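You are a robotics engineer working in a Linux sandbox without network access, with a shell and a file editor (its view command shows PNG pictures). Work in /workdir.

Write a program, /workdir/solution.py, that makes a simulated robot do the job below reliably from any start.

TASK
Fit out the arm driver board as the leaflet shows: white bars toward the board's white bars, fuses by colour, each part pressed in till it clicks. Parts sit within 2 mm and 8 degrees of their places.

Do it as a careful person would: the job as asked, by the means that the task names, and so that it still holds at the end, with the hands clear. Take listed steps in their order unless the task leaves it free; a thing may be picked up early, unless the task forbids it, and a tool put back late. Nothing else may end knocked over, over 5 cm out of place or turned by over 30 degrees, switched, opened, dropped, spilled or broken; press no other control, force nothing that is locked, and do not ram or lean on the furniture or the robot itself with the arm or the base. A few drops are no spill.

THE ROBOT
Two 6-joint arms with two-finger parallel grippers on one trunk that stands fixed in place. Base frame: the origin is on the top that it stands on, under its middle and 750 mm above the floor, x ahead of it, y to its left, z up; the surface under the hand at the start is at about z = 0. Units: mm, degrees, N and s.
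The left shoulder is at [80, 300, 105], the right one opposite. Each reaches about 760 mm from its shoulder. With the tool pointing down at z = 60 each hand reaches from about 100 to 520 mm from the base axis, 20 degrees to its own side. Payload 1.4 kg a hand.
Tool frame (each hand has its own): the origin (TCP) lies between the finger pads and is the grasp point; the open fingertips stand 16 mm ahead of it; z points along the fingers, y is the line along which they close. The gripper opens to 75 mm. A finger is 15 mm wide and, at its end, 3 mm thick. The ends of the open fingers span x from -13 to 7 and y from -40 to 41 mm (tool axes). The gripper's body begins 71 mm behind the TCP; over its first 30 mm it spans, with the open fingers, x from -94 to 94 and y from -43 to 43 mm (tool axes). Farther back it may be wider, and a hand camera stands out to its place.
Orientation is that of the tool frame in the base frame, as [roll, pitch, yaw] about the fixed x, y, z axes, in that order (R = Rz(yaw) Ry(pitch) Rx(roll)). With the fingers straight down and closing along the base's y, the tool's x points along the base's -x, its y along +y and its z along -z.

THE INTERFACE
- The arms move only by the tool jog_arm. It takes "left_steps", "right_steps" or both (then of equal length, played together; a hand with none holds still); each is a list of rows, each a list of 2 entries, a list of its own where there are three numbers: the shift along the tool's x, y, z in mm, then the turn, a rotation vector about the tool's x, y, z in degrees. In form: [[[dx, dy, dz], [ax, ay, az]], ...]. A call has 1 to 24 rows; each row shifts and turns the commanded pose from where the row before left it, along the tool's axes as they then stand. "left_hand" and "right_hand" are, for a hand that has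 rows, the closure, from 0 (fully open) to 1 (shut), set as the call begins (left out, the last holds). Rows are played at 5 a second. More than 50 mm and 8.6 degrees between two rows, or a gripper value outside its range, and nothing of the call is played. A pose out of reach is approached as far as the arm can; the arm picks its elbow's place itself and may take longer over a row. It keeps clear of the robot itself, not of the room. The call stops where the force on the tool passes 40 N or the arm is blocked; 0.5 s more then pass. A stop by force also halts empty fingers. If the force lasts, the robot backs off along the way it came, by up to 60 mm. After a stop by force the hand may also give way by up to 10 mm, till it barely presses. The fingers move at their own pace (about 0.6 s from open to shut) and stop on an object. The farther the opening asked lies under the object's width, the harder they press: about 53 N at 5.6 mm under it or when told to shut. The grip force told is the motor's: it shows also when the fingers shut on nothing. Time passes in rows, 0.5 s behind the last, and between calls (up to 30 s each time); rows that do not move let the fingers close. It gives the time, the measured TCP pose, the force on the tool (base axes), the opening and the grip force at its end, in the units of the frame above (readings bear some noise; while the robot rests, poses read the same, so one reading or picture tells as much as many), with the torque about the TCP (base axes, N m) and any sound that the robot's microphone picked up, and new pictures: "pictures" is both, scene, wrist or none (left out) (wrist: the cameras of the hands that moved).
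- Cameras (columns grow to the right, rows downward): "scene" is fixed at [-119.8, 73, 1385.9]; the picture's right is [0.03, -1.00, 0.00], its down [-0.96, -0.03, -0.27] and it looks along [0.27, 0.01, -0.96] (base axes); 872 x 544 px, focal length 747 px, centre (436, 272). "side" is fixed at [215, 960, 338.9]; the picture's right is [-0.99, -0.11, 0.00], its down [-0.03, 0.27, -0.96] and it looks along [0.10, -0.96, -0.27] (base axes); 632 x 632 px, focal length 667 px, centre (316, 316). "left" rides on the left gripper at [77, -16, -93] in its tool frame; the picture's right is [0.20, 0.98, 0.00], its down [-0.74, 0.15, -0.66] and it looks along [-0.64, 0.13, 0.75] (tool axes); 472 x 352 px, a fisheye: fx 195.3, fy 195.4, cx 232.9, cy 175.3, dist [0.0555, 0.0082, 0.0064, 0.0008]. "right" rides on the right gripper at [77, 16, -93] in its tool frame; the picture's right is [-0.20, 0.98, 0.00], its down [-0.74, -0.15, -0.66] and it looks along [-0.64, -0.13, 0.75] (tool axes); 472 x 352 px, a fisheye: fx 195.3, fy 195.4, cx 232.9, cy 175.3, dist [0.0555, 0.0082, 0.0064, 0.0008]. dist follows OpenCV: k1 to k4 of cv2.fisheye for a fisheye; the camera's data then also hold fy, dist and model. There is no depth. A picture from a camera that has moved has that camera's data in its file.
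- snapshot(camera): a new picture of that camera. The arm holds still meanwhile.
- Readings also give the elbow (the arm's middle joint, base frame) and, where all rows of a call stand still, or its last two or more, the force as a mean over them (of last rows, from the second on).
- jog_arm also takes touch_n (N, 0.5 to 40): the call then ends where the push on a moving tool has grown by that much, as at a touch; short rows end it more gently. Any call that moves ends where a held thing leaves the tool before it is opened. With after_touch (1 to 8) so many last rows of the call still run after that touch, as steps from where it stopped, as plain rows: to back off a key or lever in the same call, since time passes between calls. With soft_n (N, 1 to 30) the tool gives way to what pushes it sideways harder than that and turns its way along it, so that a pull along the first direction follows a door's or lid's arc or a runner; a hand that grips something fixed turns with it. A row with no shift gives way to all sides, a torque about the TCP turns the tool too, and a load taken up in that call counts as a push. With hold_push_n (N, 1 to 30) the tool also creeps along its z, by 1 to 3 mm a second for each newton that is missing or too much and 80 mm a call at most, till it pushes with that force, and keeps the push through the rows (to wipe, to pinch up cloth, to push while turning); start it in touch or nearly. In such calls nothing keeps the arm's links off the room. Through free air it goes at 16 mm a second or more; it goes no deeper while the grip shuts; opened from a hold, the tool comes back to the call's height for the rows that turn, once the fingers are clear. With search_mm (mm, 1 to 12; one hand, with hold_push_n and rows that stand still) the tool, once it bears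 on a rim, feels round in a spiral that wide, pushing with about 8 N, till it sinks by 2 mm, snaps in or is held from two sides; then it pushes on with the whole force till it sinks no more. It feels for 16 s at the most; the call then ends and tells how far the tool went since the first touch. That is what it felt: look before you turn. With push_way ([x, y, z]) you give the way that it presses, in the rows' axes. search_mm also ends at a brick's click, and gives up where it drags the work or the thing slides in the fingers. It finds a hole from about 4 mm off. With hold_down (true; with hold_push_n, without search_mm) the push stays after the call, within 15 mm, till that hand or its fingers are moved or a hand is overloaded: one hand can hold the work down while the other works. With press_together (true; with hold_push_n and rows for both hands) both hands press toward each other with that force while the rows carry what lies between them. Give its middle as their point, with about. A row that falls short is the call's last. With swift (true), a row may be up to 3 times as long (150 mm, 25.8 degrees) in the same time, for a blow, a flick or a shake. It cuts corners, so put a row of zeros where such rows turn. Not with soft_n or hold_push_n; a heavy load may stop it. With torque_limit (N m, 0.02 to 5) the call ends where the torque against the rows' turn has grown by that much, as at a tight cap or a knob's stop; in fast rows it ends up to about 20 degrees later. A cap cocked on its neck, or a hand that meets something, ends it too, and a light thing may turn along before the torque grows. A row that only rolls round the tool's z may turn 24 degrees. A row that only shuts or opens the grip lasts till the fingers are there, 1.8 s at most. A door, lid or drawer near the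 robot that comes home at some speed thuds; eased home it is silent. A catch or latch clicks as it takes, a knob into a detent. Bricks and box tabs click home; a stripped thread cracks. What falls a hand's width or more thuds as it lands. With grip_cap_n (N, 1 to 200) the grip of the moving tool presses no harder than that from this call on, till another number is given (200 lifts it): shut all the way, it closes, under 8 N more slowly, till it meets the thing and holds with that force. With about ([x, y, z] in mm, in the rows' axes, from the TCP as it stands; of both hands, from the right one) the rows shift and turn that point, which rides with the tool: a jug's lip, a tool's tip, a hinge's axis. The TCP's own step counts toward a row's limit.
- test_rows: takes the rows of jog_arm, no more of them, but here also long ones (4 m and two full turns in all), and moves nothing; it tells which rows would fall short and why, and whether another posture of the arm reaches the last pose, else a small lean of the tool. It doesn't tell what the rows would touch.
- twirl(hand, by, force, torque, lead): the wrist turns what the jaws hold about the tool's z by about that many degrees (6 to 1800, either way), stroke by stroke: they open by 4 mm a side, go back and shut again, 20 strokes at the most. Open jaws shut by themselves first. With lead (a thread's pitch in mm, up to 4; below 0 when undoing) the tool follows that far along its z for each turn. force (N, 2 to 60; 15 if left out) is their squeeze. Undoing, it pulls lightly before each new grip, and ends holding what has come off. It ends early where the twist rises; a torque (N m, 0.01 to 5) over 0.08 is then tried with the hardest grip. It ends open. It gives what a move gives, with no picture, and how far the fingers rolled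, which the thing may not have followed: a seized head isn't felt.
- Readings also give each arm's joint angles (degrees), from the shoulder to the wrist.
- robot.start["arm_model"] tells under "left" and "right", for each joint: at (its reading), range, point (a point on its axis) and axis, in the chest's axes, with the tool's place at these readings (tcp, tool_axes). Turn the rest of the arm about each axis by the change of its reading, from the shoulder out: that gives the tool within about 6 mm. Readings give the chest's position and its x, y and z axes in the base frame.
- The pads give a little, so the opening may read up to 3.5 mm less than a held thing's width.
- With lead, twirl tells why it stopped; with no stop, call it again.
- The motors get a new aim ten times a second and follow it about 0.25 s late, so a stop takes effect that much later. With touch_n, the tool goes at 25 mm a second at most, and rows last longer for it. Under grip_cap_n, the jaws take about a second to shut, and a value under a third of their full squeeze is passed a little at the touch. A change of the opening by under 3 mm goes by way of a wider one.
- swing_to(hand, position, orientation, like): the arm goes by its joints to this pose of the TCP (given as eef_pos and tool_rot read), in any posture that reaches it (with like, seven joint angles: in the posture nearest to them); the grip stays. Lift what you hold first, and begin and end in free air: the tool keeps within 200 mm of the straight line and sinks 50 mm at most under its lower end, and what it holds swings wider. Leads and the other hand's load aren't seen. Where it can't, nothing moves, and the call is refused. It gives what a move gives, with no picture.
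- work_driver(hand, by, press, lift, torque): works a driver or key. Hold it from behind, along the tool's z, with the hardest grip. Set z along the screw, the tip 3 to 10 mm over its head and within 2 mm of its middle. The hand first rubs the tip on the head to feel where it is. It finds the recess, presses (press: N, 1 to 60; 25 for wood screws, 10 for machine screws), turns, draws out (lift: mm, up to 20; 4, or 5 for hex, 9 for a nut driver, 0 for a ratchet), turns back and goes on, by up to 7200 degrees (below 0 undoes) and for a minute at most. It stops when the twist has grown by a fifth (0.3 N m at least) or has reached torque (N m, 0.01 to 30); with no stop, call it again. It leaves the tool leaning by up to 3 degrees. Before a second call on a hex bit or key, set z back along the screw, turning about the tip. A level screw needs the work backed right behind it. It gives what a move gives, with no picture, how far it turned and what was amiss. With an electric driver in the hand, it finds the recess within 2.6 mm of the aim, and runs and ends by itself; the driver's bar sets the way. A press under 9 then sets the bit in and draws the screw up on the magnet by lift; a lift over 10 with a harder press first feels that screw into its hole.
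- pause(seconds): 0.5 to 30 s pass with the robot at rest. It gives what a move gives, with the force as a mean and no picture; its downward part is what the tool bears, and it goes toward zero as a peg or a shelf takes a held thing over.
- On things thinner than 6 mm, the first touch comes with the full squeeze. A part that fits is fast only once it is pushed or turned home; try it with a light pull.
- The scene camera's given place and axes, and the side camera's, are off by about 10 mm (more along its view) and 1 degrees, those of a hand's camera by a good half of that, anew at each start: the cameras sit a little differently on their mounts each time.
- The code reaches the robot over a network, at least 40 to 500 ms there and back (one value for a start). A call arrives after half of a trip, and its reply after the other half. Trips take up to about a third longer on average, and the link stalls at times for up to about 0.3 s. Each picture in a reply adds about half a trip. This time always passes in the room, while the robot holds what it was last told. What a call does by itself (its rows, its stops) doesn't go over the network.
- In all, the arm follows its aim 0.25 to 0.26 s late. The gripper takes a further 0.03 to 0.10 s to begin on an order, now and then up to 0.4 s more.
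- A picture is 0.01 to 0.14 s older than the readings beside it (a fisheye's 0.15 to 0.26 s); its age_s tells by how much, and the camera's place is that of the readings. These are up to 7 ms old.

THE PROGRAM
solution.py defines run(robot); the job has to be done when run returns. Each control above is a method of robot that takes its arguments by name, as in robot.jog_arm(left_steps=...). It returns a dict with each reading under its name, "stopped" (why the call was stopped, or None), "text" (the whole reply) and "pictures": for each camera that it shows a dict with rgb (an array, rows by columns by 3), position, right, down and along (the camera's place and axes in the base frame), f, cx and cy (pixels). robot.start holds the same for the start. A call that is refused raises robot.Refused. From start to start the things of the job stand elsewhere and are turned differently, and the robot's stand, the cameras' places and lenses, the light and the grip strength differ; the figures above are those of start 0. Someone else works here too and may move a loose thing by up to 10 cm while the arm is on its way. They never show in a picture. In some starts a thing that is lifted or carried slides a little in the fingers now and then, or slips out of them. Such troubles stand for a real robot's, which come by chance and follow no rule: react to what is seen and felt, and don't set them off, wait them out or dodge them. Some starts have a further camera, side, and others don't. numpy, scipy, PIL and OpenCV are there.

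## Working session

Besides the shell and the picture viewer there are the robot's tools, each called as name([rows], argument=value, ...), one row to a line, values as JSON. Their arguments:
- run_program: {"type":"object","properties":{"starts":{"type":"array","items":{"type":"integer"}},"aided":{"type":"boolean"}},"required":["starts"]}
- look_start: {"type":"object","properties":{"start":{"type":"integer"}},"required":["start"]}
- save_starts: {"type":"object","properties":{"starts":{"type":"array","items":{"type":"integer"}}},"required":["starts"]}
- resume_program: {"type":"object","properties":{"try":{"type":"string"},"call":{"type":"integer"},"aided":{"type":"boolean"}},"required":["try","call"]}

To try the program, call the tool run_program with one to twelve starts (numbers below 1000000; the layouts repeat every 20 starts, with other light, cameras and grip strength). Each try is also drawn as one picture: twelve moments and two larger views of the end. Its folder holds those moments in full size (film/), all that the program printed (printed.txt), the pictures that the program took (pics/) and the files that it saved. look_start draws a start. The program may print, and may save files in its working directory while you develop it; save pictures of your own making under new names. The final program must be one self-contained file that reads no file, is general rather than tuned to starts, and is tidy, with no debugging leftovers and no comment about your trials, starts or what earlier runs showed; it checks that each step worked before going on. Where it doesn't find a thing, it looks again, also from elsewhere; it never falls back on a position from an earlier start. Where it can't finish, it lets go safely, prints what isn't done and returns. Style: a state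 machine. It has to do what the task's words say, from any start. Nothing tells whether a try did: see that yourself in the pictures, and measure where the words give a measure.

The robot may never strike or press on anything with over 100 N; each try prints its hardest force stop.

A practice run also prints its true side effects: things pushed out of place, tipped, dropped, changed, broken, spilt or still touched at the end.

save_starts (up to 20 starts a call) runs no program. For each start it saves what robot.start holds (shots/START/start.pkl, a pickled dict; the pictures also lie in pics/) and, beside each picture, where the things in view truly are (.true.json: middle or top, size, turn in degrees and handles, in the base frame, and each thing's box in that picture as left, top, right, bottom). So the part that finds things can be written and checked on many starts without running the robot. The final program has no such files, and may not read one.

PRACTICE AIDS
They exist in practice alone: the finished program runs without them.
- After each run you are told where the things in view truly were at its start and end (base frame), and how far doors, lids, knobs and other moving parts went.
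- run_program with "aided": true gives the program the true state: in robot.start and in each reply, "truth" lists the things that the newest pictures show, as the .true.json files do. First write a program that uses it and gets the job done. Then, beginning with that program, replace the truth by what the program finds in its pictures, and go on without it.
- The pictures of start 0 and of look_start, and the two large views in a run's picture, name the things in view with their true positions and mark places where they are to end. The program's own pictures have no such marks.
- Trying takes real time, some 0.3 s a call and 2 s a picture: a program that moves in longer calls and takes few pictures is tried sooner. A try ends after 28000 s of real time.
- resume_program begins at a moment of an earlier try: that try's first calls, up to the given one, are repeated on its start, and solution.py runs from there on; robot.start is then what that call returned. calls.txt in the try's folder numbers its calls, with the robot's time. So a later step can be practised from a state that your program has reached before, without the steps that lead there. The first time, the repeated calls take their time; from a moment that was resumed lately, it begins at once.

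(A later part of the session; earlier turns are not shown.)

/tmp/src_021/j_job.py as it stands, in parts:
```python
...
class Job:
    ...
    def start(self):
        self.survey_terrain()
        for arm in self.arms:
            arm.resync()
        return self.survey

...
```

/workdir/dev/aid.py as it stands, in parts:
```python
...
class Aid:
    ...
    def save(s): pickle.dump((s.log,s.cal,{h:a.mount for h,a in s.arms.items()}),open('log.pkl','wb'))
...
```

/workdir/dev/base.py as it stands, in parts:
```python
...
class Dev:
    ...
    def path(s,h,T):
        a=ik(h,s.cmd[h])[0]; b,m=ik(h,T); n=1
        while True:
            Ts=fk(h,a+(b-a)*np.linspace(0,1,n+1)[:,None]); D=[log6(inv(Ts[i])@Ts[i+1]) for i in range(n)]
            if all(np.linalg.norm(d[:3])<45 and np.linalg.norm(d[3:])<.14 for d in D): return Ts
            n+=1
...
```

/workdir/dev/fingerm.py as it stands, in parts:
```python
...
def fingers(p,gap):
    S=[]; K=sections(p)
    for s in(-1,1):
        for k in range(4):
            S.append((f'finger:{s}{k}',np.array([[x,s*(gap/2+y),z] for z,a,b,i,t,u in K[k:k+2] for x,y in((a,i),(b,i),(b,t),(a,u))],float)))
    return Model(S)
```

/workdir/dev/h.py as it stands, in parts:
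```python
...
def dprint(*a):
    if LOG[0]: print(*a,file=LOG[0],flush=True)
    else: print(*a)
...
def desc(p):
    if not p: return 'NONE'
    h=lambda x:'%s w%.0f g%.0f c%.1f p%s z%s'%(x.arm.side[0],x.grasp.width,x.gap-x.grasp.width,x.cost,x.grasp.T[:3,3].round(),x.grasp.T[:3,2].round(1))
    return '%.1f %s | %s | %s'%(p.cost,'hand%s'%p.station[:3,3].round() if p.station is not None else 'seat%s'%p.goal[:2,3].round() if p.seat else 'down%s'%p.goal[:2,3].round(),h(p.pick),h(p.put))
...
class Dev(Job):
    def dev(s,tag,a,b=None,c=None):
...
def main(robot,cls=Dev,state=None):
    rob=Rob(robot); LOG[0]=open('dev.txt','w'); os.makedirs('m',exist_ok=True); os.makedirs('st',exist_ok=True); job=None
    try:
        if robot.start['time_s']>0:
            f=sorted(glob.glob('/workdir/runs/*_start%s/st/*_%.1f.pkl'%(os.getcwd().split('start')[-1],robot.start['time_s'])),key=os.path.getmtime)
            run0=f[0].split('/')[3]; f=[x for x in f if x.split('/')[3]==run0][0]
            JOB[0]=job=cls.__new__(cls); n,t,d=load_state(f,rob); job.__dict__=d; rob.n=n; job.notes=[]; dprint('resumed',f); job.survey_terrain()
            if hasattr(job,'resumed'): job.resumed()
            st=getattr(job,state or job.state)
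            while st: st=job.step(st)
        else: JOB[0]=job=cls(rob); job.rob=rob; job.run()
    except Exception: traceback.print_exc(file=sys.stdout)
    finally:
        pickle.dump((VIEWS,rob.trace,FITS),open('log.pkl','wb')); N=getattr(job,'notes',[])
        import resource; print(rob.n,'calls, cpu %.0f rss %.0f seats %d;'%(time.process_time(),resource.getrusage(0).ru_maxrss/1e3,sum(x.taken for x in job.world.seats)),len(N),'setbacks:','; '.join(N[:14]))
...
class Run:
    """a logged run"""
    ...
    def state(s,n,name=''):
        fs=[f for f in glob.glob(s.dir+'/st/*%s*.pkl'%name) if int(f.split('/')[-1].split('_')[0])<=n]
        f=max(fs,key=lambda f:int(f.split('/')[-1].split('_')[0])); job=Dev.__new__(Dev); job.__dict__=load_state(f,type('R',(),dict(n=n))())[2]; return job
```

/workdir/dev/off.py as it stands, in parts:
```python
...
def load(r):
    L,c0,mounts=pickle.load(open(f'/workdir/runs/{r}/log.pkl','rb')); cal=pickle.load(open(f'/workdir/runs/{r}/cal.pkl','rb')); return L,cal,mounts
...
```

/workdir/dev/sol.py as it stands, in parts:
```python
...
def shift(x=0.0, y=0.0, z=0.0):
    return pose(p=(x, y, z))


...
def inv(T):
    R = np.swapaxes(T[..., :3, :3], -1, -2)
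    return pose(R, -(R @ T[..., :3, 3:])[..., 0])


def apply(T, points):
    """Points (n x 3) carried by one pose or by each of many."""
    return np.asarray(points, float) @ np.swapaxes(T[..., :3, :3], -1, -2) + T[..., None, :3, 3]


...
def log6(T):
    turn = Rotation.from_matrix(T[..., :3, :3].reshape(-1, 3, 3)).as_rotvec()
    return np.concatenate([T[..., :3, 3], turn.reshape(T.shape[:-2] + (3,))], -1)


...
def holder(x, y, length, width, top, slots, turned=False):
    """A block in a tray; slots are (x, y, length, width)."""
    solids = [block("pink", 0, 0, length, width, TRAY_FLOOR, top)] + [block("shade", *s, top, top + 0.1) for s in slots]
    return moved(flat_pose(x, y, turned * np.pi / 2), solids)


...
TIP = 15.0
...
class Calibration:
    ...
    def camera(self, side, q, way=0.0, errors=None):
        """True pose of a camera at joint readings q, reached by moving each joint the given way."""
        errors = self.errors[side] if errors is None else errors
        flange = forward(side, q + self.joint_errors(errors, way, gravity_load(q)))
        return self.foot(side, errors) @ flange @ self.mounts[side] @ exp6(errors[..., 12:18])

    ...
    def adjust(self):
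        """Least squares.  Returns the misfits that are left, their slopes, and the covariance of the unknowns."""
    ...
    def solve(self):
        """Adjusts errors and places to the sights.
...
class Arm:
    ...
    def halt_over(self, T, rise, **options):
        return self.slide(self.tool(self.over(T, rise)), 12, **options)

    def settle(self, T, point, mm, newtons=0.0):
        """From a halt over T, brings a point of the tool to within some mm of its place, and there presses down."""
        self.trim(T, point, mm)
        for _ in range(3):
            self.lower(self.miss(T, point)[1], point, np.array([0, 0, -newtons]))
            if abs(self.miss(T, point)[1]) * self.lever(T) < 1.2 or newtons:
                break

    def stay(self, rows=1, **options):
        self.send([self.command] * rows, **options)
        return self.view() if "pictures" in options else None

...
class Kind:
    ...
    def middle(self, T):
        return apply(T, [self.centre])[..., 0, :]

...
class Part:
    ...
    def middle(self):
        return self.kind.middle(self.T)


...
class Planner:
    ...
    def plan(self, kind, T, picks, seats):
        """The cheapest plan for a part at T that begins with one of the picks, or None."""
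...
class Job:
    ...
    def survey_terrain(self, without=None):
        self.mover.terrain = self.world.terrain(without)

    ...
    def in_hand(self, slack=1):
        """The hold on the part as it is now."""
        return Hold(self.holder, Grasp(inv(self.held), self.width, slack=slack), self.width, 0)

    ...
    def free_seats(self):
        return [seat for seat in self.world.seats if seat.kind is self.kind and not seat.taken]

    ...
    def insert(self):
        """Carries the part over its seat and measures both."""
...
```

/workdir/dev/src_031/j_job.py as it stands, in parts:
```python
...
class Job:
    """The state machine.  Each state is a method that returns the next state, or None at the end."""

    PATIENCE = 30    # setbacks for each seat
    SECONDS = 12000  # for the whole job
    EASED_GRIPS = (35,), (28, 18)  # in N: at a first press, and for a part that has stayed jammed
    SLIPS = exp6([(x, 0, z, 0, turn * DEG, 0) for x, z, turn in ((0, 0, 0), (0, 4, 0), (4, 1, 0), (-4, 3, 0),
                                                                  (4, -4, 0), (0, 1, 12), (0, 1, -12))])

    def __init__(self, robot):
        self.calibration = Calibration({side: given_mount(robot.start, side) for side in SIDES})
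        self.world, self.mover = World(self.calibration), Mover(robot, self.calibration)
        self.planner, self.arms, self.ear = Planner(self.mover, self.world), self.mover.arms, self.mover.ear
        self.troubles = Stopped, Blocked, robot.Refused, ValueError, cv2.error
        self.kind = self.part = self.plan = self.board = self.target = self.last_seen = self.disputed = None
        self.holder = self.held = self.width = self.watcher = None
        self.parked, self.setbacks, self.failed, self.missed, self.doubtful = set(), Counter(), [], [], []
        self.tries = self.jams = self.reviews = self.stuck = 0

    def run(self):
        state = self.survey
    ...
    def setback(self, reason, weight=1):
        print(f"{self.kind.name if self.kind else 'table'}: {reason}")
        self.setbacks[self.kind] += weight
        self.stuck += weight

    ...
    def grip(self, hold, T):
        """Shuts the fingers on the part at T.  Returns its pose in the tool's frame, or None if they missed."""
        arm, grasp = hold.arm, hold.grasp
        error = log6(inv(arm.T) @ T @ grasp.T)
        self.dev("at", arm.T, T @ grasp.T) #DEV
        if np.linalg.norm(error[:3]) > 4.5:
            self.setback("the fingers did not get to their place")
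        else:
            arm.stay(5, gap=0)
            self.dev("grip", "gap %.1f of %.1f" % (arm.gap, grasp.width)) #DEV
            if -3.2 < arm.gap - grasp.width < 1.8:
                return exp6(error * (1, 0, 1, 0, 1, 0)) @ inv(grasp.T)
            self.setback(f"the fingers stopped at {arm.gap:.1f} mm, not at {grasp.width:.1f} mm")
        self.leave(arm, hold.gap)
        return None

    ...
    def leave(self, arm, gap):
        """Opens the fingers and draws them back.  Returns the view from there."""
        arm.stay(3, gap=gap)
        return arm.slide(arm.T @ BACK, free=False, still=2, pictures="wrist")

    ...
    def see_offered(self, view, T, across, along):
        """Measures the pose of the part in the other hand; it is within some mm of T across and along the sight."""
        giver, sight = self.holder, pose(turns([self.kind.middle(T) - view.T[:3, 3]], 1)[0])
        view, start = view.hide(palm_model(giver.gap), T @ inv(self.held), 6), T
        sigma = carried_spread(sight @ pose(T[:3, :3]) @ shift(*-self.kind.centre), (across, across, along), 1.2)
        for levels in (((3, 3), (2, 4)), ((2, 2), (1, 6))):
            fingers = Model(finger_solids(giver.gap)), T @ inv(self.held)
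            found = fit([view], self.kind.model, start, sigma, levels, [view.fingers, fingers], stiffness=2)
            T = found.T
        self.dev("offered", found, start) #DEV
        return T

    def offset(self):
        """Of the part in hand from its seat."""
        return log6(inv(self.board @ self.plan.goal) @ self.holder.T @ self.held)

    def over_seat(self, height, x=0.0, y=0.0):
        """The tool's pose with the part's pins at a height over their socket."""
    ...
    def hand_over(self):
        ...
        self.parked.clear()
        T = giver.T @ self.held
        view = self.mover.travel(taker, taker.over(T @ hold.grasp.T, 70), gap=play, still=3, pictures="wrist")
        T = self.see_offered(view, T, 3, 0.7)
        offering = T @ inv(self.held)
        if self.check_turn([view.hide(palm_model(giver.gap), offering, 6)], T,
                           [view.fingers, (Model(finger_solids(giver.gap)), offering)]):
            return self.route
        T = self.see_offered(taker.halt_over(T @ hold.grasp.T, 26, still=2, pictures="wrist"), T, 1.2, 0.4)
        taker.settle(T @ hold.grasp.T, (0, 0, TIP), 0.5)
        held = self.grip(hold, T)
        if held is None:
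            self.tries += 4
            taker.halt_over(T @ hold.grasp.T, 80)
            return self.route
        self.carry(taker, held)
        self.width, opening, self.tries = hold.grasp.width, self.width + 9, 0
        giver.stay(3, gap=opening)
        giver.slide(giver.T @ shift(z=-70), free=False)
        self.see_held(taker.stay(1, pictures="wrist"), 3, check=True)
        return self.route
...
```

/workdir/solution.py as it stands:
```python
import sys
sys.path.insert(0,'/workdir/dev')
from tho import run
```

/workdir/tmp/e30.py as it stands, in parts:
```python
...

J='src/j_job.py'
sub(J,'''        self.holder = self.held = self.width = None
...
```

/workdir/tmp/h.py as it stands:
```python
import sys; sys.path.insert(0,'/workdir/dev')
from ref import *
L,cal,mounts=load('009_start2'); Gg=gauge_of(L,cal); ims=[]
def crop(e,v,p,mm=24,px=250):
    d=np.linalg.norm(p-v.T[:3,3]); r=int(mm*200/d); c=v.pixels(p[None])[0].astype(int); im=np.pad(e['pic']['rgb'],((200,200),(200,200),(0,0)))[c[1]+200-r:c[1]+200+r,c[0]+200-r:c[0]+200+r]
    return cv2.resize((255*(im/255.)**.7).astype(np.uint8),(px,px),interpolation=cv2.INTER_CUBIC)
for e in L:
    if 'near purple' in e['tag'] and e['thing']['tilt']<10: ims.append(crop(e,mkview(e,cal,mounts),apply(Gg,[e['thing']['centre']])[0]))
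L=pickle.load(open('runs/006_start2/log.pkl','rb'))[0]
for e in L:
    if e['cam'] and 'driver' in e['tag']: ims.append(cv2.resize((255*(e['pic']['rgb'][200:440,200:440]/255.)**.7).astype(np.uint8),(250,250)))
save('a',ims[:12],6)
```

```bash
cd /workdir; export OMP_NUM_THREADS=1 OPENBLAS_NUM_THREADS=1; cat > tmp/o4.py <<'E'
import sys; sys.path.insert(0,'/workdir/dev')
from h import *
for name,ns in (('023_start32',(234,249,267,295,309,408)),('023_start35',(240,260,280,300))):
    R=Run(name)
    for n in ns:
        j=R.state(n,'route'); j.survey_terrain(); j.planner.SET_DOWN=50
        print(name,n,j.kind.name,desc(j.planner.plan(j.kind,j.part.T,[j.in_hand()],j.free_seats())))
E
python3 tmp/o4.py; ls runs/023_start35/st | grep route | tr '\n' ' '
```

```text
023_start32 234 red fuse 54.8 down[ 243. -222.] | r w18 g0 c0.0 p[ 0. 16.  8.] z[-0.  -1.   0.2] | r w18 g12 c0.1 p[ 0. 16.  8.] z[-0.  -1.   0.2]
023_start32 249 red fuse 54.8 down[192. -38.] | r w18 g0 c0.0 p[ 0. 16.  9.] z[-0.  -1.   0.1] | r w18 g12 c0.0 p[ 0. 16.  9.] z[-0.  -1.   0.1]
023_start32 267 red fuse 54.8 down[218. -21.] | r w18 g0 c0.0 p[ 1. 16.  9.] z[-0.  -1.   0.1] | r w18 g12 c0.0 p[ 1. 16.  9.] z[-0.  -1.   0.1]
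023_start32 295 red fuse 54.8 down[149.  87.] | r w18 g0 c0.0 p[ 0. 16.  9.] z[-0.  -1.   0.1] | r w18 g12 c0.0 p[ 0. 16.  9.] z[-0.  -1.   0.1]
023_start32 309 red fuse 54.8 down[190. -54.] | r w18 g0 c0.0 p[ 0. 15.  9.] z[-0.  -1.   0.1] | r w18 g12 c0.0 p[ 0. 15.  9.] z[-0.  -1.   0.1]
023_start32 408 blue fuse 4.3 hand[195.  97. 216.] | r w18 g0 c0.0 p[-0. 15. -0.] z[ 0.  -0.8  0.5] | l w4 g7 c0.7 p[ 4.  0. 27.] z[-0.3  0.  -1. ]
023_start35 240 red fuse 55.3 down[192.  95.] | r w18 g0 c0.0 p[ 0. 14.  7.] z[ 0.  -0.9  0.5] | r w18 g12 c0.5 p[ 0. 14.  7.] z[ 0.  -0.9  0.5]
023_start35 260 red fuse 55.3 down[152. -18.] | r w18 g0 c0.0 p[ 0. 14.  7.] z[ 0.  -0.9  0.5] | r w18 g12 c0.5 p[ 0. 14.  7.] z[ 0.  -0.9  0.5]
023_start35 280 red fuse 55.3 down[ 182. -107.] | r w18 g0 c0.0 p[ 0. 14.  7.] z[ 0.  -0.9  0.5] | r w18 g12 c0.5 p[ 0. 14.  7.] z[ 0.  -0.9  0.5]
023_start35 300 red fuse 55.3 down[205. -55.] | r w18 g0 c0.0 p[ 0. 14.  7.] z[ 0.  -0.9  0.5] | r w18 g12 c0.5 p[ 0. 14.  7.] z[ 0.  -0.9  0.5]
038_route_154.7.pkl 078_route_258.7.pkl 099_route_319.2.pkl 119_route_375.8.pkl 142_route_438.9.pkl 162_route_492.7.pkl 240_route_734.9.pkl 251_route_758.8.pkl 263_route_784.9.pkl 278_route_814.6.pkl 291_route_841.9.pkl 304_route_869.4.pkl 316_route_894.9.pkl 341_route_962.9.pkl 355_route_996.6.pkl 402_route_1127.7.pkl 417_route_1175.1.pkl 428_route_1202.5.pkl 459_route_1288.4.pkl 483_route_1352.7.pkl 510_route_1433.8.pkl 523_route_1463.8.pkl 543_route_1525.3.pkl 554_route_1552.0.pkl 
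```

resume_program(try="023_start32", call=408, aided=true)

```text
start 32: the program crashed; ended at 1262 s after 0 calls; force stops 0; side effects: hub fuse1 is still touched; picture: runs/034_start32/film.png
truly, at the start (base frame, mm): arm driver board middle [320.0, 0.0, 13.0], turned -90.0 degrees; purple driver module middle [283.0, 370.0, 18.0], turned 169.0 degrees; purple driver module middle [249.0, 109.0, 14.0], turned -81.0 degrees; purple driver module middle [471.0, 201.0, 18.0], turned -120.0 degrees; purple driver module middle [157.0, 206.0, 14.0], turned -40.0 degrees; black processor module middle [454.0, 28.0, 8.0], turned -145.0 degrees; blue display module middle [402.0, 272.0, 12.0], turned -161.0 degrees; orange relay middle [436.0, -321.0, 21.0], turned -95.0 degrees; green terminal plug middle [434.0, -38.0, 12.0], turned 129.0 degrees; orange relay middle [380.0, -197.0, 21.0], turned 103.0 degrees; green terminal plug middle [297.0, -390.0, 16.0], turned -23.0 degrees; red fuse middle [217.0, -219.0, 6.0], turned -86.0 degrees; blue fuse middle [230.0, -285.0, 6.0], turned 43.0 degrees; yellow fuse middle [229.0, -172.0, 6.0], turned -44.0 degrees; modules tray middle [360.0, 275.0, 21.0], turned -90.0 degrees; fuses and relays tray middle [355.0, -265.0, 21.0], turned -89.0 degrees
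truly, at the end (base frame, mm): arm driver board middle [320.0, 0.0, 13.0], turned -90.0 degrees; purple driver module middle [361.0, -22.0, 32.0], turned -91.0 degrees; purple driver module middle [362.0, -66.0, 32.0], turned -89.0 degrees; purple driver module middle [361.0, 22.0, 32.0], turned -89.0 degrees; purple driver module middle [362.0, 66.0, 32.0], turned -91.0 degrees; black processor module middle [314.0, 56.0, 25.0], turned -89.0 degrees; blue display module middle [314.0, -3.0, 25.0], turned -90.0 degrees; orange relay middle [449.0, -327.0, 21.0], turned -94.0 degrees; green terminal plug middle [434.0, -38.0, 12.0], turned 129.0 degrees; orange relay middle [389.0, -205.0, 21.0], turned 104.0 degrees; green terminal plug middle [312.0, -399.0, 16.0], turned -22.0 degrees; red fuse middle [184.0, 94.0, 2.0], turned 77.0 degrees; blue fuse middle [237.0, -297.0, 37.0], turned 44.0 degrees; yellow fuse middle [263.0, -168.0, 6.0], turned -42.0 degrees; fuses and relays tray middle [366.0, -273.0, 21.0], turned -87.0 degrees; blue t-shirt middle [311.0, 572.0, 28.0], its own corners (two of the hem, then the upper outer ends) [[252.0, 520.0, 2.0], [290.0, 608.0, 1.0], [369.0, 508.0, 1.0], [327.0, 525.0, 37.0]], the middle of its top edge [335.0, 535.0, 29.0], 22% lying open
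Traceback (most recent call last):
  File "/workdir/dev/h.py", line 83, in main
    run0=f[0].split('/')[3]; f=[x for x in f if x.split('/')[3]==run0][0]
         ~^^^
IndexError: list index out of range
Traceback (most recent call last):
  File "/workdir/dev/tho.py", line 24, in run
    def run(robot): main(robot,T)
                    ~~~~^^^^^^^^^
  File "/workdir/dev/h.py", line 92, in main
    import resource; print(rob.n,'calls, cpu %.0f rss %.0f seats %d;'%(time.process_time(),resource.getrusage(0).ru_maxrss/1e3,sum(x.taken for x in job.world.seats)),len(N),'setbacks:','; '.join(N[:14]))
                                                                                                                                                    ^^^^^^^^^
AttributeError: 'NoneType' object has no attribute 'world'
```

```bash
cd /workdir; grep -v "trim\|twins" runs/034_start32/dev.txt | cut -c1-150; ls runs/034_start32/pics | grep png | tail -34 | tr '\n' ' '
```

```text
464_right.png 
```

```bash
cd /workdir; python3 - <<'E'
import sys; sys.path.insert(0,'dev')
s=open('dev/h.py').read()
a="""f=sorted(glob.glob('/workdir/runs/*_start%s/st/*_%.1f.pkl'%(os.getcwd().split('start')[-1],robot.start['time_s'])),key=os.path.getmtime)"""
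b="""f=sorted([x for x in glob.glob('/workdir/runs/*_start%s/st/*.pkl'%os.getcwd().split('start')[-1]) if abs(float(x.split('_')[-1][:-4])-robot.start['time_s'])<0.7],key=os.path.getmtime); dprint(robot.start['time_s'])"""
assert a in s; open('dev/h.py','w').write(s.replace(a,b))
E
sed -n 407,409p runs/023_start32/calls.txt
```

```text
407 1259.7 s jog_arm
408 1261.6 s jog_arm
409 1267.9 s jog_arm
```

resume_program(try="023_start32", call=408, aided=true)

```text
start 32: the program ran to its end; ended at 1424 s after 82 calls; force stops 0; side effects: hub fuse1 is still touched; picture: runs/035_start32/film.png
truly, at the start (base frame, mm): arm driver board middle [320.0, 0.0, 13.0], turned -90.0 degrees; purple driver module middle [283.0, 370.0, 18.0], turned 169.0 degrees; purple driver module middle [249.0, 109.0, 14.0], turned -81.0 degrees; purple driver module middle [471.0, 201.0, 18.0], turned -120.0 degrees; purple driver module middle [157.0, 206.0, 14.0], turned -40.0 degrees; black processor module middle [454.0, 28.0, 8.0], turned -145.0 degrees; blue display module middle [402.0, 272.0, 12.0], turned -161.0 degrees; orange relay middle [436.0, -321.0, 21.0], turned -95.0 degrees; green terminal plug middle [434.0, -38.0, 12.0], turned 129.0 degrees; orange relay middle [380.0, -197.0, 21.0], turned 103.0 degrees; green terminal plug middle [297.0, -390.0, 16.0], turned -23.0 degrees; red fuse middle [217.0, -219.0, 6.0], turned -86.0 degrees; blue fuse middle [230.0, -285.0, 6.0], turned 43.0 degrees; yellow fuse middle [229.0, -172.0, 6.0], turned -44.0 degrees; modules tray middle [360.0, 275.0, 21.0], turned -90.0 degrees; fuses and relays tray middle [355.0, -265.0, 21.0], turned -89.0 degrees
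truly, at the end (base frame, mm): arm driver board middle [320.0, 0.0, 13.0], turned -90.0 degrees; purple driver module middle [361.0, -22.0, 32.0], turned -91.0 degrees; purple driver module middle [362.0, -66.0, 32.0], turned -89.0 degrees; purple driver module middle [361.0, 22.0, 32.0], turned -89.0 degrees; purple driver module middle [362.0, 66.0, 32.0], turned -91.0 degrees; black processor module middle [314.0, 56.0, 25.0], turned -89.0 degrees; blue display module middle [314.0, -3.0, 25.0], turned -90.0 degrees; orange relay middle [449.0, -327.0, 21.0], turned -94.0 degrees; green terminal plug middle [434.0, -38.0, 12.0], turned 129.0 degrees; orange relay middle [389.0, -205.0, 21.0], turned 104.0 degrees; green terminal plug middle [312.0, -399.0, 16.0], turned -22.0 degrees; red fuse middle [184.0, 94.0, 2.0], turned 77.0 degrees; blue fuse middle [158.0, 53.0, 186.0], turned 168.0 degrees; yellow fuse middle [263.0, -168.0, 6.0], turned -42.0 degrees; modules tray middle [360.0, 275.0, 21.0], turned -90.0 degrees; fuses and relays tray middle [366.0, -273.0, 21.0], turned -87.0 degrees
490 calls, cpu 7 rss 184 seats 6; 1 setbacks: 453 blue it has slid in the fingers
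```

```bash
cd /workdir; grep -v "trim\|twins" runs/035_start32/dev.txt | cut -c1-150; ls runs/035_start32/pics | grep png | tail -34 | tr '\n' ' '
```

```text
1261.9
resumed /workdir/runs/023_start32/st/408_route_1261.6.pkl
[408 1262s cpu 1 real 3,127M] route blue fuse
   plan 4.3 hand[195.  97. 216.] | r w18 g0 c0.0 p[-0. 15. -0.] z[ 0.  -0.8  0.5] | l w4 g7 c0.7 p[ 4.  0. 27.] z[-0.3  0.  -1. ]
[408 1262s cpu 2 real 4,135M] hand_over blue fuse
   410 held d[ 0.1   0.33 -0.29 -1.74 -0.33  1.2 ] ag 0.84 ex 470 sup 0.42 merit 537
   411 offered d[ 3.47  1.36 -2.63  1.48 -1.56  0.29] ag 0.61 ex 225 sup 0.54 merit 334
   giver view 413
   413 offered d[ 0.41 -0.16  0.16  0.94 -0.41 -1.79] ag 0.42 ex 216 sup 0.47 merit 295
   422 at d[-0.58  3.54 -1.69 -1.51 -0.77  1.37]
   both views 424
   gap 4.2
[429 1304s cpu 3 real 73,150M] route blue fuse
   plan 4.6 hand[235. 173. 221.] | r w18 g0 c0.0 p[ 0. 15.  0.] z[ 0.  -0.9  0.5] | l w4 g7 c0.7 p[ 4.  0. 27.] z[-0.3  0.  -1. ]
[429 1304s cpu 3 real 73,160M] hand_over blue fuse
   431 held d[ 0.02 -0.05 -0.25  0.16 -0.35  0.82] ag 0.79 ex 307 sup 0.57 merit 491 | slid d[ 0.19  0.68 -0.7   2.18 -0.32  0.15] ex 328
   432 offered d[ 2.27  0.96 -2.07  0.23 -0.15  0.27] ag 0.36 ex 167 sup 0.51 merit 263
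   giver view 434
   434 offered d[ 0.43  1.85  0.05  2.68 -2.66 -1.1 ] ag 0.55 ex 153 sup 0.61 merit 321
   444 at d[-0.21  2.78 -0.96 -1.86 -2.58  3.56]
   both views 446
   gap 4.0
[451 1346s cpu 4 real 141,160M] route blue fuse
   plan 4.3 hand[280. 169. 227.] | r w18 g0 c0.0 p[ 0. 15.  1.] z[ 0.  -0.9  0.5] | l w4 g7 c0.7 p[ 4.  0. 27.] z[-0.3  0.  -1. ]
[451 1346s cpu 5 real 141,183M] hand_over blue fuse
   453 held d[ 0.14 -0.4   0.13 -7.26 -0.22  0.19] ag 0.77 ex 509 sup 0.35 merit 521
   ** 453 it has slid in the fingers
[453 1352s cpu 5 real 151,183M] route blue fuse
   plan 5.2 hand[252. 166. 241.] | r w18 g0 c0.0 p[ 0. 15.  2.] z[ 0.  -0.9  0.4] | l w4 g7 c0.7 p[ 4.  0. 27.] z[-0.3  0.  -1. ]
[453 1352s cpu 5 real 151,183M] hand_over blue fuse
   454 held d[-0.09 -0.24 -0.05 -1.86  0.22  0.18] ag 0.80 ex 404 sup 0.51 merit 556
   455 offered d[ 2.84 -0.09 -1.86  0.7  -4.41  0.7 ] ag 0.29 ex 69 sup 0.41 merit 112
   giver view 457
   457 offered d[ 2.07  0.95 -1.85 -0.58 -1.41  2.36] ag 0.49 ex 51 sup 0.43 merit 102
   466 at d[ 1.48 -0.88 -1.37  0.87  1.09 -1.56]
   both views 468
   gap 0.0
[473 1390s cpu 6 real 211,183M] route blue fuse
   plan 5.2 hand[164.  51. 193.] | r w18 g0 c0.0 p[ 0. 15.  3.] z[-0.  -0.9  0.4] | l w4 g7 c0.7 p[ 4.  0. 27.] z[-0.3  0.  -1. ]
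[473 1390s cpu 6 real 211,183M] hand_over blue fuse
   475 held d[ 0.12  0.44 -0.67  0.03  0.2  -0.77] ag 0.86 ex 421 sup 0.59 merit 642
   476 offered d[ 2.66  0.45 -2.    0.18  0.22  1.61] ag 0.59 ex 174 sup 0.40 merit 211
   giver view 478
   478 offered d[ 0.93  0.74 -0.64  0.86 -1.04  1.78] ag 0.50 ex 172 sup 0.45 merit 230
   483 at d[-0.92  1.73 -1.44 -0.71 -0.6   0.7 ]
   both views 485
   gap 0.0
465_right.png 467_right.png 468_left.png 469_left.png 470_right.png 480_right.png 481_left.png 483_right.png 485_left.png 488_right.png 489_left.png 490_left.png 491_right.png 503_right.png 504_left.png 506_right.png 508_left.png 511_right.png 512_right.png 513_left.png 514_left.png 515_right.png 525_right.png 526_left.png 528_right.png 530_left.png 533_right.png 534_left.png 536_left.png 537_right.png 543_right.png 544_left.png 546_right.png 548_left.png 
```

```bash
cd /workdir; python3 - <<'E'
import glob,cv2,numpy as np
ims=[]
for n in '469 470 480 481 483  490 491 503 504 506  514 515 525 526 528  536 537 543 544 546'.split():
    f=glob.glob('/workdir/runs/035_start32/pics/%s_*.png'%n)[0]
    im=cv2.imread(f)[70:210,166:306]; im=cv2.resize((255*(im/255)**.7).astype(np.uint8),(320,320),interpolation=cv2.INTER_CUBIC); cv2.putText(im,f.split('/')[-1][:-4],(2,14),0,.5,(0,255,255),1); ims.append(im)
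cv2.imwrite('/workdir/tmp/s.png',np.vstack([np.hstack(ims[i:i+5]) for i in range(0,20,5)]))
E
```

```text
(no output)
```

View /workdir/tmp/s.png

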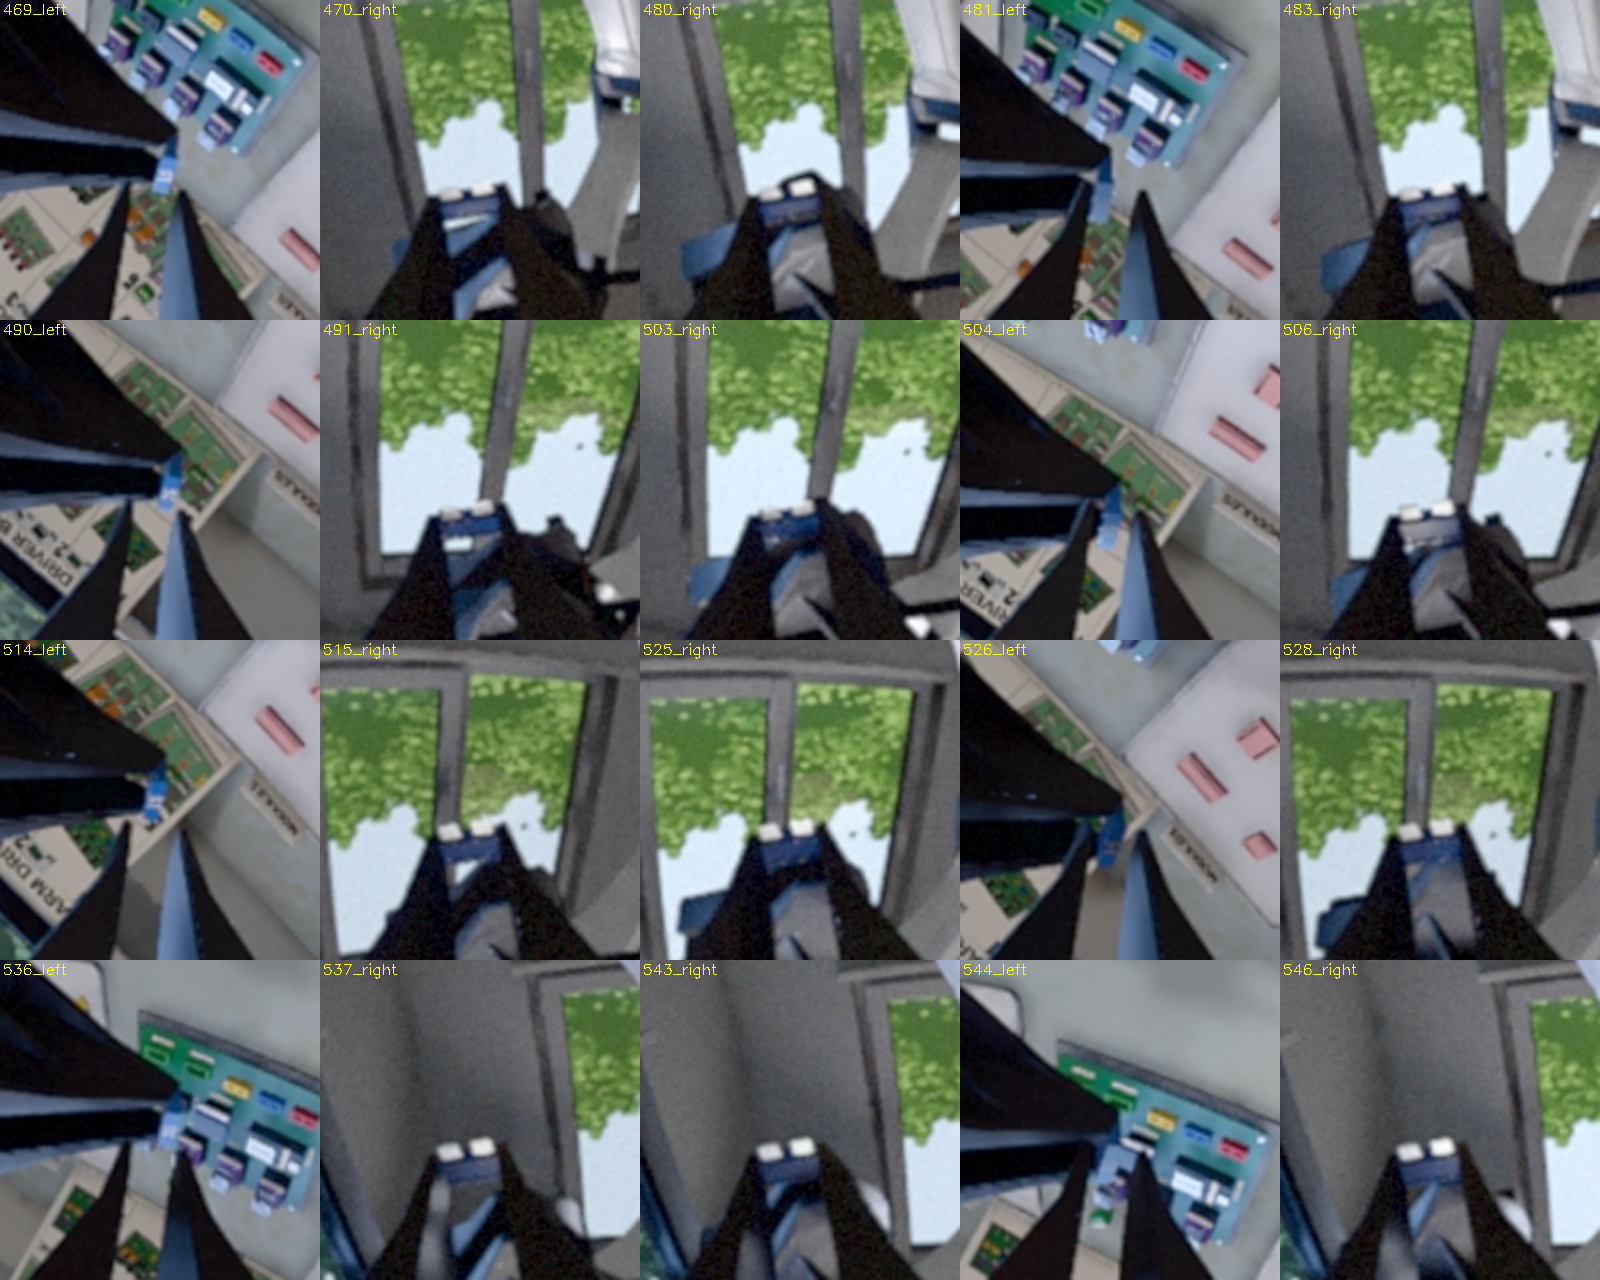

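```bash
cd /workdir; export OMP_NUM_THREADS=1 OPENBLAS_NUM_THREADS=1; cat > tmp/o5.py <<'E'
import sys; sys.path.insert(0,'/workdir/dev'); sys.path.insert(0,'/workdir/tmp')
from o2 import *
ERR=pickle.load(open('/workdir/tmp/offer_err.pkl','rb'))
rows=[];runs={}
for c,e in zip(C,ERR):
    kind=KINDS[c['kind']]; R=runs.setdefault(c['run'],None) or Run(c['run']); runs={c['run']:R}
    job=R.state(c['n'][0],'route'); cal=job.calibration
    _,_,cov=cal.adjust()
    t=R.VN[c['n'][1]]; g=R.VN[max(n for n in R.VN if n<c['n'][0])]
    cam=t['T']; mid=kind.middle(c['start']); s=(mid-cam[:3,3]); s/=np.linalg.norm(s)
    h=np.cross(t['tool'][:3,2],s); h/=np.linalg.norm(h); v=np.cross(s,h)   # v: across, toward the tool's +z
    A=np.array([h,v,s])
    J=[]
    for side in SIDES:
        w=t if t['side']==side else g; sign=-1 if w is t else 1
        c0=cal.camera(side,w['q'],w['way']); cs=cal.camera(side,w['q'],w['way'],cal.errors[side]+np.diag(cal.SIGMA)*1e-3)
        J.append(sign*(apply(cs@inv(c0),[mid])[:,0]-mid).T*1e3)
    J=A@np.hstack(J); S=J@cov[:60,:60]@J.T
    d=A@(kind.middle(c['T2'])-mid)
    aft=np.nan
    if c['after'] is not None: aft=(c['after'][0][:3,:3].T@(kind.middle(c['after'][1])-kind.middle(c['after'][2])))@(t['tool'][:3,:3].T@s)
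    pred=S[2,:2]@np.linalg.solve(S[:2,:2]+1.2**2*np.eye(2),d[:2])
    rows.append((*d,*np.sqrt(np.diag(S)),pred,e[2] if e is not None else np.nan,aft,c['out']=='miss',*(A.T@d),g['tool'][2,0],g['tool'][2,1],g['tool'][2,2],*s))
X=np.array(rows,float); np.save('/workdir/tmp/o5.npy',X)
names='h v s Sh Sv Ss pred truth after miss dx dy dz gx gy gz sx sy sz'.split()
print(dict(zip(names,np.nanmean(X,0).round(2).tolist()))); print(dict(zip(names,np.nanstd(X,0).round(2).tolist())))
for y in (7,8,9):
    ok=np.isfinite(X[:,y]); print(names[y],{names[x]:round(float(np.corrcoef(X[ok,x],X[ok,y])[0,1]),2) for x in (0,1,2,6,13,14,15) if x!=y}, 'slope v %.2f'%np.polyfit(X[ok,1],X[ok,y],1)[0])
print(X[X[:,9]>0][:,:9].round(1))
E
python3 tmp/o5.py
```

```text
{'h': -0.03, 'v': 0.17, 's': -0.37, 'Sh': 0.89, 'Sv': 0.77, 'Ss': 0.86, 'pred': 0.27, 'truth': -0.5, 'after': 0.53, 'miss': 0.09, 'dx': 0.6, 'dy': 0.15, 'dz': 0.98, 'gx': 0.26, 'gy': 0.0, 'gz': -0.31, 'sx': 0.26, 'sy': -0.07, 'sz': -0.69}
{'h': 2.55, 'v': 1.85, 's': 0.79, 'Sh': 0.18, 'Sv': 0.18, 'Ss': 0.21, 'pred': 0.3, 'truth': 3.29, 'after': 2.14, 'miss': 0.28, 'dx': 1.8, 'dy': 1.86, 'dz': 1.62, 'gx': 0.85, 'gy': 0.28, 'gz': 0.18, 'sx': 0.44, 'sy': 0.49, 'sz': 0.13}
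truth {'h': -0.01, 'v': 0.2, 's': -0.13, 'pred': 0.21, 'gx': -0.38, 'gy': -0.25, 'gz': 0.23} slope v 0.38
after {'h': -0.1, 'v': 0.22, 's': -0.06, 'pred': 0.1, 'gx': -0.24, 'gy': -0.14, 'gz': 0.21} slope v 0.32
miss {'h': 0.02, 'v': 0.51, 's': -0.11, 'pred': 0.15, 'gx': -0.44, 'gy': -0.09, 'gz': 0.25} slope v 0.08
[[-0.8 -0.5  1.9  1.1  1.   1.4 -0.1  nan  nan]
 [ 2.2  5.5 -1.1  0.9  0.9  0.7  0.5 -2.1  nan]
 [ 0.3  4.2 -1.2  0.9  1.1  0.8  0.6  3.3  nan]
 [-2.8 -0.1 -0.7  1.   0.6  1.1  0.3  5.7  nan]
 [ 1.5  5.2 -1.5  0.8  0.9  0.7  0.4  nan  nan]
 [-0.1  5.  -1.4  1.   0.9  0.8  0.9  4.8  nan]
 [ 1.7  2.6 -1.3  1.   1.   0.8  0.2 -2.1  nan]
 [ 0.4  5.7 -0.3  1.   1.2  0.9  0.5  nan  nan]
 [ 1.9  5.  -1.   1.1  1.1  0.9  0.9  nan  nan]
 [-0.8  1.9 -0.7  0.8  0.9  0.9  0.2  nan  nan]
 [-0.6  2.  -0.1  1.   0.9  0.9  0.3  0.8  nan]
 [-1.7  2.  -0.1  0.9  0.8  0.8  0.2  nan  nan]]
```

```bash
cd /workdir; export OMP_NUM_THREADS=1 OPENBLAS_NUM_THREADS=1; python3 - <<'E'
import sys; sys.path.insert(0,'dev')
from ed import *
f='src/j_job.py'
s=open(f).read()
def rep(a,b):
    global s
    assert s.count(a)==1,(a,s.count(a)); s=s.replace(a,b)
rep("PATIENCE = 30    #","PATIENCE = 40    #")
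rep("""        self.tries = self.jams = self.reviews = self.stuck = 0
""","""        self.tries = self.jams = self.reviews = self.stuck = 0
        self.grasped_air = False
""")
rep("""        error = log6(inv(arm.T) @ T @ grasp.T)
""","""        error, self.grasped_air = log6(inv(arm.T) @ T @ grasp.T), False
""")
rep("""            self.setback(f"the fingers stopped at {arm.gap:.1f} mm, not at {grasp.width:.1f} mm")
""","""            self.grasped_air = arm.gap < 0.6
            self.setback(f"the fingers stopped at {arm.gap:.1f} mm, not at {grasp.width:.1f} mm")
""")
rep('''        """Measures the pose of the part in the other hand; it is within some mm of T across and along the sight."""
''','''        """Measures the pose of the part in the other hand; it is within some mm of T across and along the sight.

        One picture tells little of the distance, so a part that shows farther along the fingers counts as farther off.
        """
''')
rep("""        self.dev("offered", found, start) #DEV
        return T
""","""        self.dev("offered", found, start) #DEV
        return self.farther(view, T, max((self.kind.middle(T) - self.kind.middle(start)) @ view.fingers[1][:3, 2], 0))

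    def farther(self, view, T, mm):
        \"\"\"The part's pose T, moved away along the camera's sight.\"\"\"
        way = self.kind.middle(T) - view.T[:3, 3]
        return shift(*way * mm / np.linalg.norm(way)) @ T
""")
rep("""        T = self.see_offered(taker.halt_over(T @ hold.grasp.T, 26, still=2, pictures="wrist"), T, 1.2, 0.4)
        taker.settle(T @ hold.grasp.T, (0, 0, TIP), 0.5)
        held = self.grip(hold, T)
        if held is None:
""","""        for reach in (0, 6):
            view = taker.halt_over(T @ hold.grasp.T, 26, still=2, pictures="wrist")
            T = self.see_offered(view, self.farther(view, T, reach), 1.2, 0.4)
            taker.settle(T @ hold.grasp.T, (0, 0, TIP), 0.5)
            held = self.grip(hold, T)
            if not self.grasped_air:
                break
        if held is None:
""")
open(f,'w').write(s)
E
./build.sh; cat > dev/tho.py <<'E'
"""probe: hand-overs; never lets go"""
from h import *
class Done(Exception): pass
class T(Dev):
    SAVE=()
    def resumed(s):
        s.jams=s.stuck=s.rounds=0; s.holder.reply=s.rob.start; s.grasped_air=False
        for a in s.arms: a.reply=s.rob.start; a.adrift=False; a.ear=s.ear
        for l in (s.world.board,*s.world.trays): l.proof=0
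        for x in s.world.seats: x.clicked=x.taken
        s.setbacks=Counter(); s.tries=0; s.planner.SET_DOWN=50
    def grip(s,hold,T):
        held=super().grip(hold,T)
        if held is not None: hold.arm.stay(1,pictures='wrist'); s.leave(hold.arm,hold.gap)
        s.rounds+=1; s.tries=0
        return None
    def step(s,state):
        if s.rounds>=7 or state.__name__ not in('route','hand_over','recover'): return None
        return super().step(state)
def run(robot): main(robot,T)
E
python3 fin.py
```

```text
undefined set()
unused {'__init__', '_'}
no such attribute set()
2866 lines; long []
```

resume_program(try="023_start32", call=408, aided=true)

```text
start 32: the program ran to its end; ended at 1508 s after 111 calls; force stops 0; side effects: hub fuse1 is still touched; picture: runs/036_start32/film.png
truly, at the start (base frame, mm): arm driver board middle [320.0, 0.0, 13.0], turned -90.0 degrees; purple driver module middle [283.0, 370.0, 18.0], turned 169.0 degrees; purple driver module middle [249.0, 109.0, 14.0], turned -81.0 degrees; purple driver module middle [471.0, 201.0, 18.0], turned -120.0 degrees; purple driver module middle [157.0, 206.0, 14.0], turned -40.0 degrees; black processor module middle [454.0, 28.0, 8.0], turned -145.0 degrees; blue display module middle [402.0, 272.0, 12.0], turned -161.0 degrees; orange relay middle [436.0, -321.0, 21.0], turned -95.0 degrees; green terminal plug middle [434.0, -38.0, 12.0], turned 129.0 degrees; orange relay middle [380.0, -197.0, 21.0], turned 103.0 degrees; green terminal plug middle [297.0, -390.0, 16.0], turned -23.0 degrees; red fuse middle [217.0, -219.0, 6.0], turned -86.0 degrees; blue fuse middle [230.0, -285.0, 6.0], turned 43.0 degrees; yellow fuse middle [229.0, -172.0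, 6.0], turned -44.0 degrees; modules tray middle [360.0, 275.0, 21.0], turned -90.0 degrees; fuses and relays tray middle [355.0, -265.0, 21.0], turned -89.0 degrees
truly, at the end (base frame, mm): arm driver board middle [320.0, 0.0, 13.0], turned -90.0 degrees; purple driver module middle [361.0, -22.0, 32.0], turned -91.0 degrees; purple driver module middle [362.0, -66.0, 32.0], turned -89.0 degrees; purple driver module middle [361.0, 22.0, 32.0], turned -89.0 degrees; purple driver module middle [362.0, 66.0, 32.0], turned -91.0 degrees; black processor module middle [314.0, 56.0, 25.0], turned -89.0 degrees; blue display module middle [314.0, -3.0, 25.0], turned -90.0 degrees; orange relay middle [449.0, -327.0, 21.0], turned -94.0 degrees; green terminal plug middle [434.0, -38.0, 12.0], turned 129.0 degrees; orange relay middle [389.0, -205.0, 21.0], turned 104.0 degrees; green terminal plug middle [312.0, -399.0, 16.0], turned -22.0 degrees; red fuse middle [184.0, 94.0, 2.0], turned 77.0 degrees; blue fuse middle [172.0, 63.0, 204.0], turned 179.0 degrees; yellow fuse middle [263.0, -168.0, 6.0], turned -42.0 degrees; modules tray middle [360.0, 275.0, 21.0], turned -90.0 degrees; fuses and relays tray middle [366.0, -273.0, 21.0], turned -87.0 degrees
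519 calls, cpu 8 rss 183 seats 6; 4 setbacks: 430 blue the fingers did not get to t; 447 blue the fingers did not get to t; 482 blue the fingers stopped at 0.0 m; 495 blue the fingers did not get to t
```

```bash
cd /workdir; grep -v "trim\|twins\|^\[" runs/036_start32/dev.txt | cut -c1-110
```

```text
1261.9
resumed /workdir/runs/023_start32/st/408_route_1261.6.pkl
   plan 4.3 hand[195.  97. 216.] | r w18 g0 c0.0 p[-0. 15. -0.] z[ 0.  -0.8  0.5] | l w4 g7 c0.7 p[ 4.  0. 27.
   410 held d[ 0.17  0.36 -0.27 -1.55 -0.43  1.19] ag 0.84 ex 463 sup 0.43 merit 538
   411 offered d[ 3.61  0.95 -2.81  0.77 -1.38  0.24] ag 0.66 ex 247 sup 0.61 merit 397
   412 offered d[ 0.61 -0.17 -0.12 -1.5   0.77  0.58] ag 0.49 ex 215 sup 0.54 merit 329
   416 at d[ 0.58  2.69 -0.63  0.92  0.91 -1.14]
   417 grip gap 4.0 of 4.5
   plan 4.6 hand[235. 173. 221.] | r w18 g0 c0.0 p[ 0. 15.  0.] z[ 0.  -0.9  0.5] | l w4 g7 c0.7 p[ 4.  0. 27.
   423 held d[ 0.23 -0.03 -0.44 -2.93 -0.61  1.02] ag 0.86 ex 468 sup 0.48 merit 586
   424 offered d[ 2.37  1.58 -2.    0.63 -0.28 -0.14] ag 0.54 ex 165 sup 0.51 merit 259
   425 offered d[ 1.07  0.12 -0.45 -0.5  -1.85  0.56] ag 0.48 ex 110 sup 0.48 merit 191
   430 at d[-2.57  4.15 -2.38  0.48 -2.24  0.54]
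   ** 430 the fingers did not get to their place
   plan 5.0 hand[211. 112. 291.] | r w18 g0 c0.0 p[ 0. 15.  2.] z[ 0.  -0.9  0.5] | l w4 g7 c0.3 p[-1.  0. 28.
   435 held d[-0.18 -0.18  0.12 -1.97  0.06 -0.04] ag 0.37 ex 129 sup 0.42 merit 205 | slid d[-0.19 -1.72  1.6
   437 offered d[ 2.39 -2.22  0.68  2.53 -0.7  -2.03] ag 0.40 ex 192 sup 0.38 merit 221
   438 offered d[-1.85  2.81 -0.39 -0.33 -0.13  2.98] ag 0.69 ex 301 sup 0.61 merit 490
   447 at d[ 4.53 -2.4  -3.25 -1.21  1.97 -0.29]
   ** 447 the fingers did not get to their place
   plan 5.2 hand[193.  82. 227.] | r w18 g0 c0.0 p[ 0. 15.  2.] z[ 0.  -0.9  0.4] | l w4 g7 c0.4 p[ 4.  0. 25.
   453 held d[-0.14 -0.06 -0.12  0.29  0.3  -0.59] ag 0.79 ex 275 sup 0.61 merit 512
   454 offered d[ 5.05  0.72 -4.05  1.02 -1.69  1.66] ag 0.36 ex 118 sup 0.45 merit 182
   455 offered d[ 0.62  0.89 -0.47  1.32 -0.06  0.54] ag 0.61 ex 153 sup 0.43 merit 210
   463 at d[-0.    0.13 -3.31 -0.67 -0.17 -0.02]
   464 grip gap 4.0 of 4.5
   plan 5.1 hand[176.  34. 334.] | r w18 g0 c0.0 p[ 0. 15.  2.] z[ 0.  -0.9  0.4] | l w4 g7 c0.3 p[-1.  0. 28.
   470 held d[ 0.15  0.22  0.38  2.3  -0.25  0.87] ag 0.74 ex 308 sup 0.45 merit 400
   472 offered d[-2.1  -0.88 -0.59 -2.23 -0.8   1.77] ag 0.65 ex 227 sup 0.59 merit 385
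   473 offered d[ 1.18  1.07  1.13 -3.53 -0.99  0.  ] ag 0.43 ex 108 sup 0.42 merit 163
   481 at d[ 0.73 -3.47 -2.59 -4.28  0.39 -1.58]
   482 grip gap 0.0 of 4.5
   ** 482 the fingers stopped at 0.0 mm, not at 4.5 mm
   485 offered d[ 0.31  1.3   0.38  2.02  2.36 -1.72] ag 0.71 ex 207 sup 0.54 merit 331
   495 at d[ 2.52 -1.89 -5.1   1.54 -2.97 -3.46]
   ** 495 the fingers did not get to their place
   plan 4.8 hand[175.  60. 209.] | r w18 g0 c0.0 p[ 0. 15.  1.] z[-0.  -0.9  0.5] | l w4 g7 c0.4 p[ 4.  0. 25.
   501 held d[ 0.19 -0.27 -0.44 -3.03  0.6  -0.61] ag 0.85 ex 377 sup 0.65 merit 645
   502 offered d[ 1.81  2.11 -1.27  0.71 -0.03  1.  ] ag 0.52 ex 185 sup 0.46 merit 250
   503 offered d[ 1.19 -0.19 -0.62  1.17 -0.97  1.11] ag 0.29 ex 94 sup 0.30 merit 78
   514 at d[ 2.43 -0.39 -3.11 -0.57 -0.55  0.72]
   515 grip gap 4.0 of 4.5
```

```bash
cd /workdir; python3 fin.py w; cp solution.py dev/final_037.py; cp -r src dev/src_037; diff dev/final_031.py solution.py; md5sum solution.py
```

```text
undefined set()
unused {'_', '__init__'}
no such attribute set()
2866 lines; long []
2189c2189
<     PATIENCE = 30    # setbacks for each seat
---
>     PATIENCE = 40    # setbacks for each seat
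2203a2204
>         self.grasped_air = False
2314c2315
<         error = log6(inv(arm.T) @ T @ grasp.T)
---
>         error, self.grasped_air = log6(inv(arm.T) @ T @ grasp.T), False
2320a2322
>             self.grasped_air = arm.gap < 0.6
2382c2384,2387
<         """Measures the pose of the part in the other hand; it is within some mm of T across and along the sight."""
---
>         """Measures the pose of the part in the other hand; it is within some mm of T across and along the sight.
> 
>         One picture tells little of the distance, so a part that shows farther along the fingers counts as farther off.
>         """
2390c2395,2400
<         return T
---
>         return self.farther(view, T, max((self.kind.middle(T) - self.kind.middle(start)) @ view.fingers[1][:3, 2], 0))
> 
>     def farther(self, view, T, mm):
>         """The part's pose T, moved away along the camera's sight."""
>         way = self.kind.middle(T) - view.T[:3, 3]
>         return shift(*way * mm / np.linalg.norm(way)) @ T
2621,2623c2631,2637
<         T = self.see_offered(taker.halt_over(T @ hold.grasp.T, 26, still=2, pictures="wrist"), T, 1.2, 0.4)
<         taker.settle(T @ hold.grasp.T, (0, 0, TIP), 0.5)
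<         held = self.grip(hold, T)
---
>         for reach in (0, 6):
>             view = taker.halt_over(T @ hold.grasp.T, 26, still=2, pictures="wrist")
>             T = self.see_offered(view, self.farther(view, T, reach), 1.2, 0.4)
>             taker.settle(T @ hold.grasp.T, (0, 0, TIP), 0.5)
>             held = self.grip(hold, T)
>             if not self.grasped_air:
>                 break
ca0a5fd97466834b71362760fcd3228b  solution.py
```

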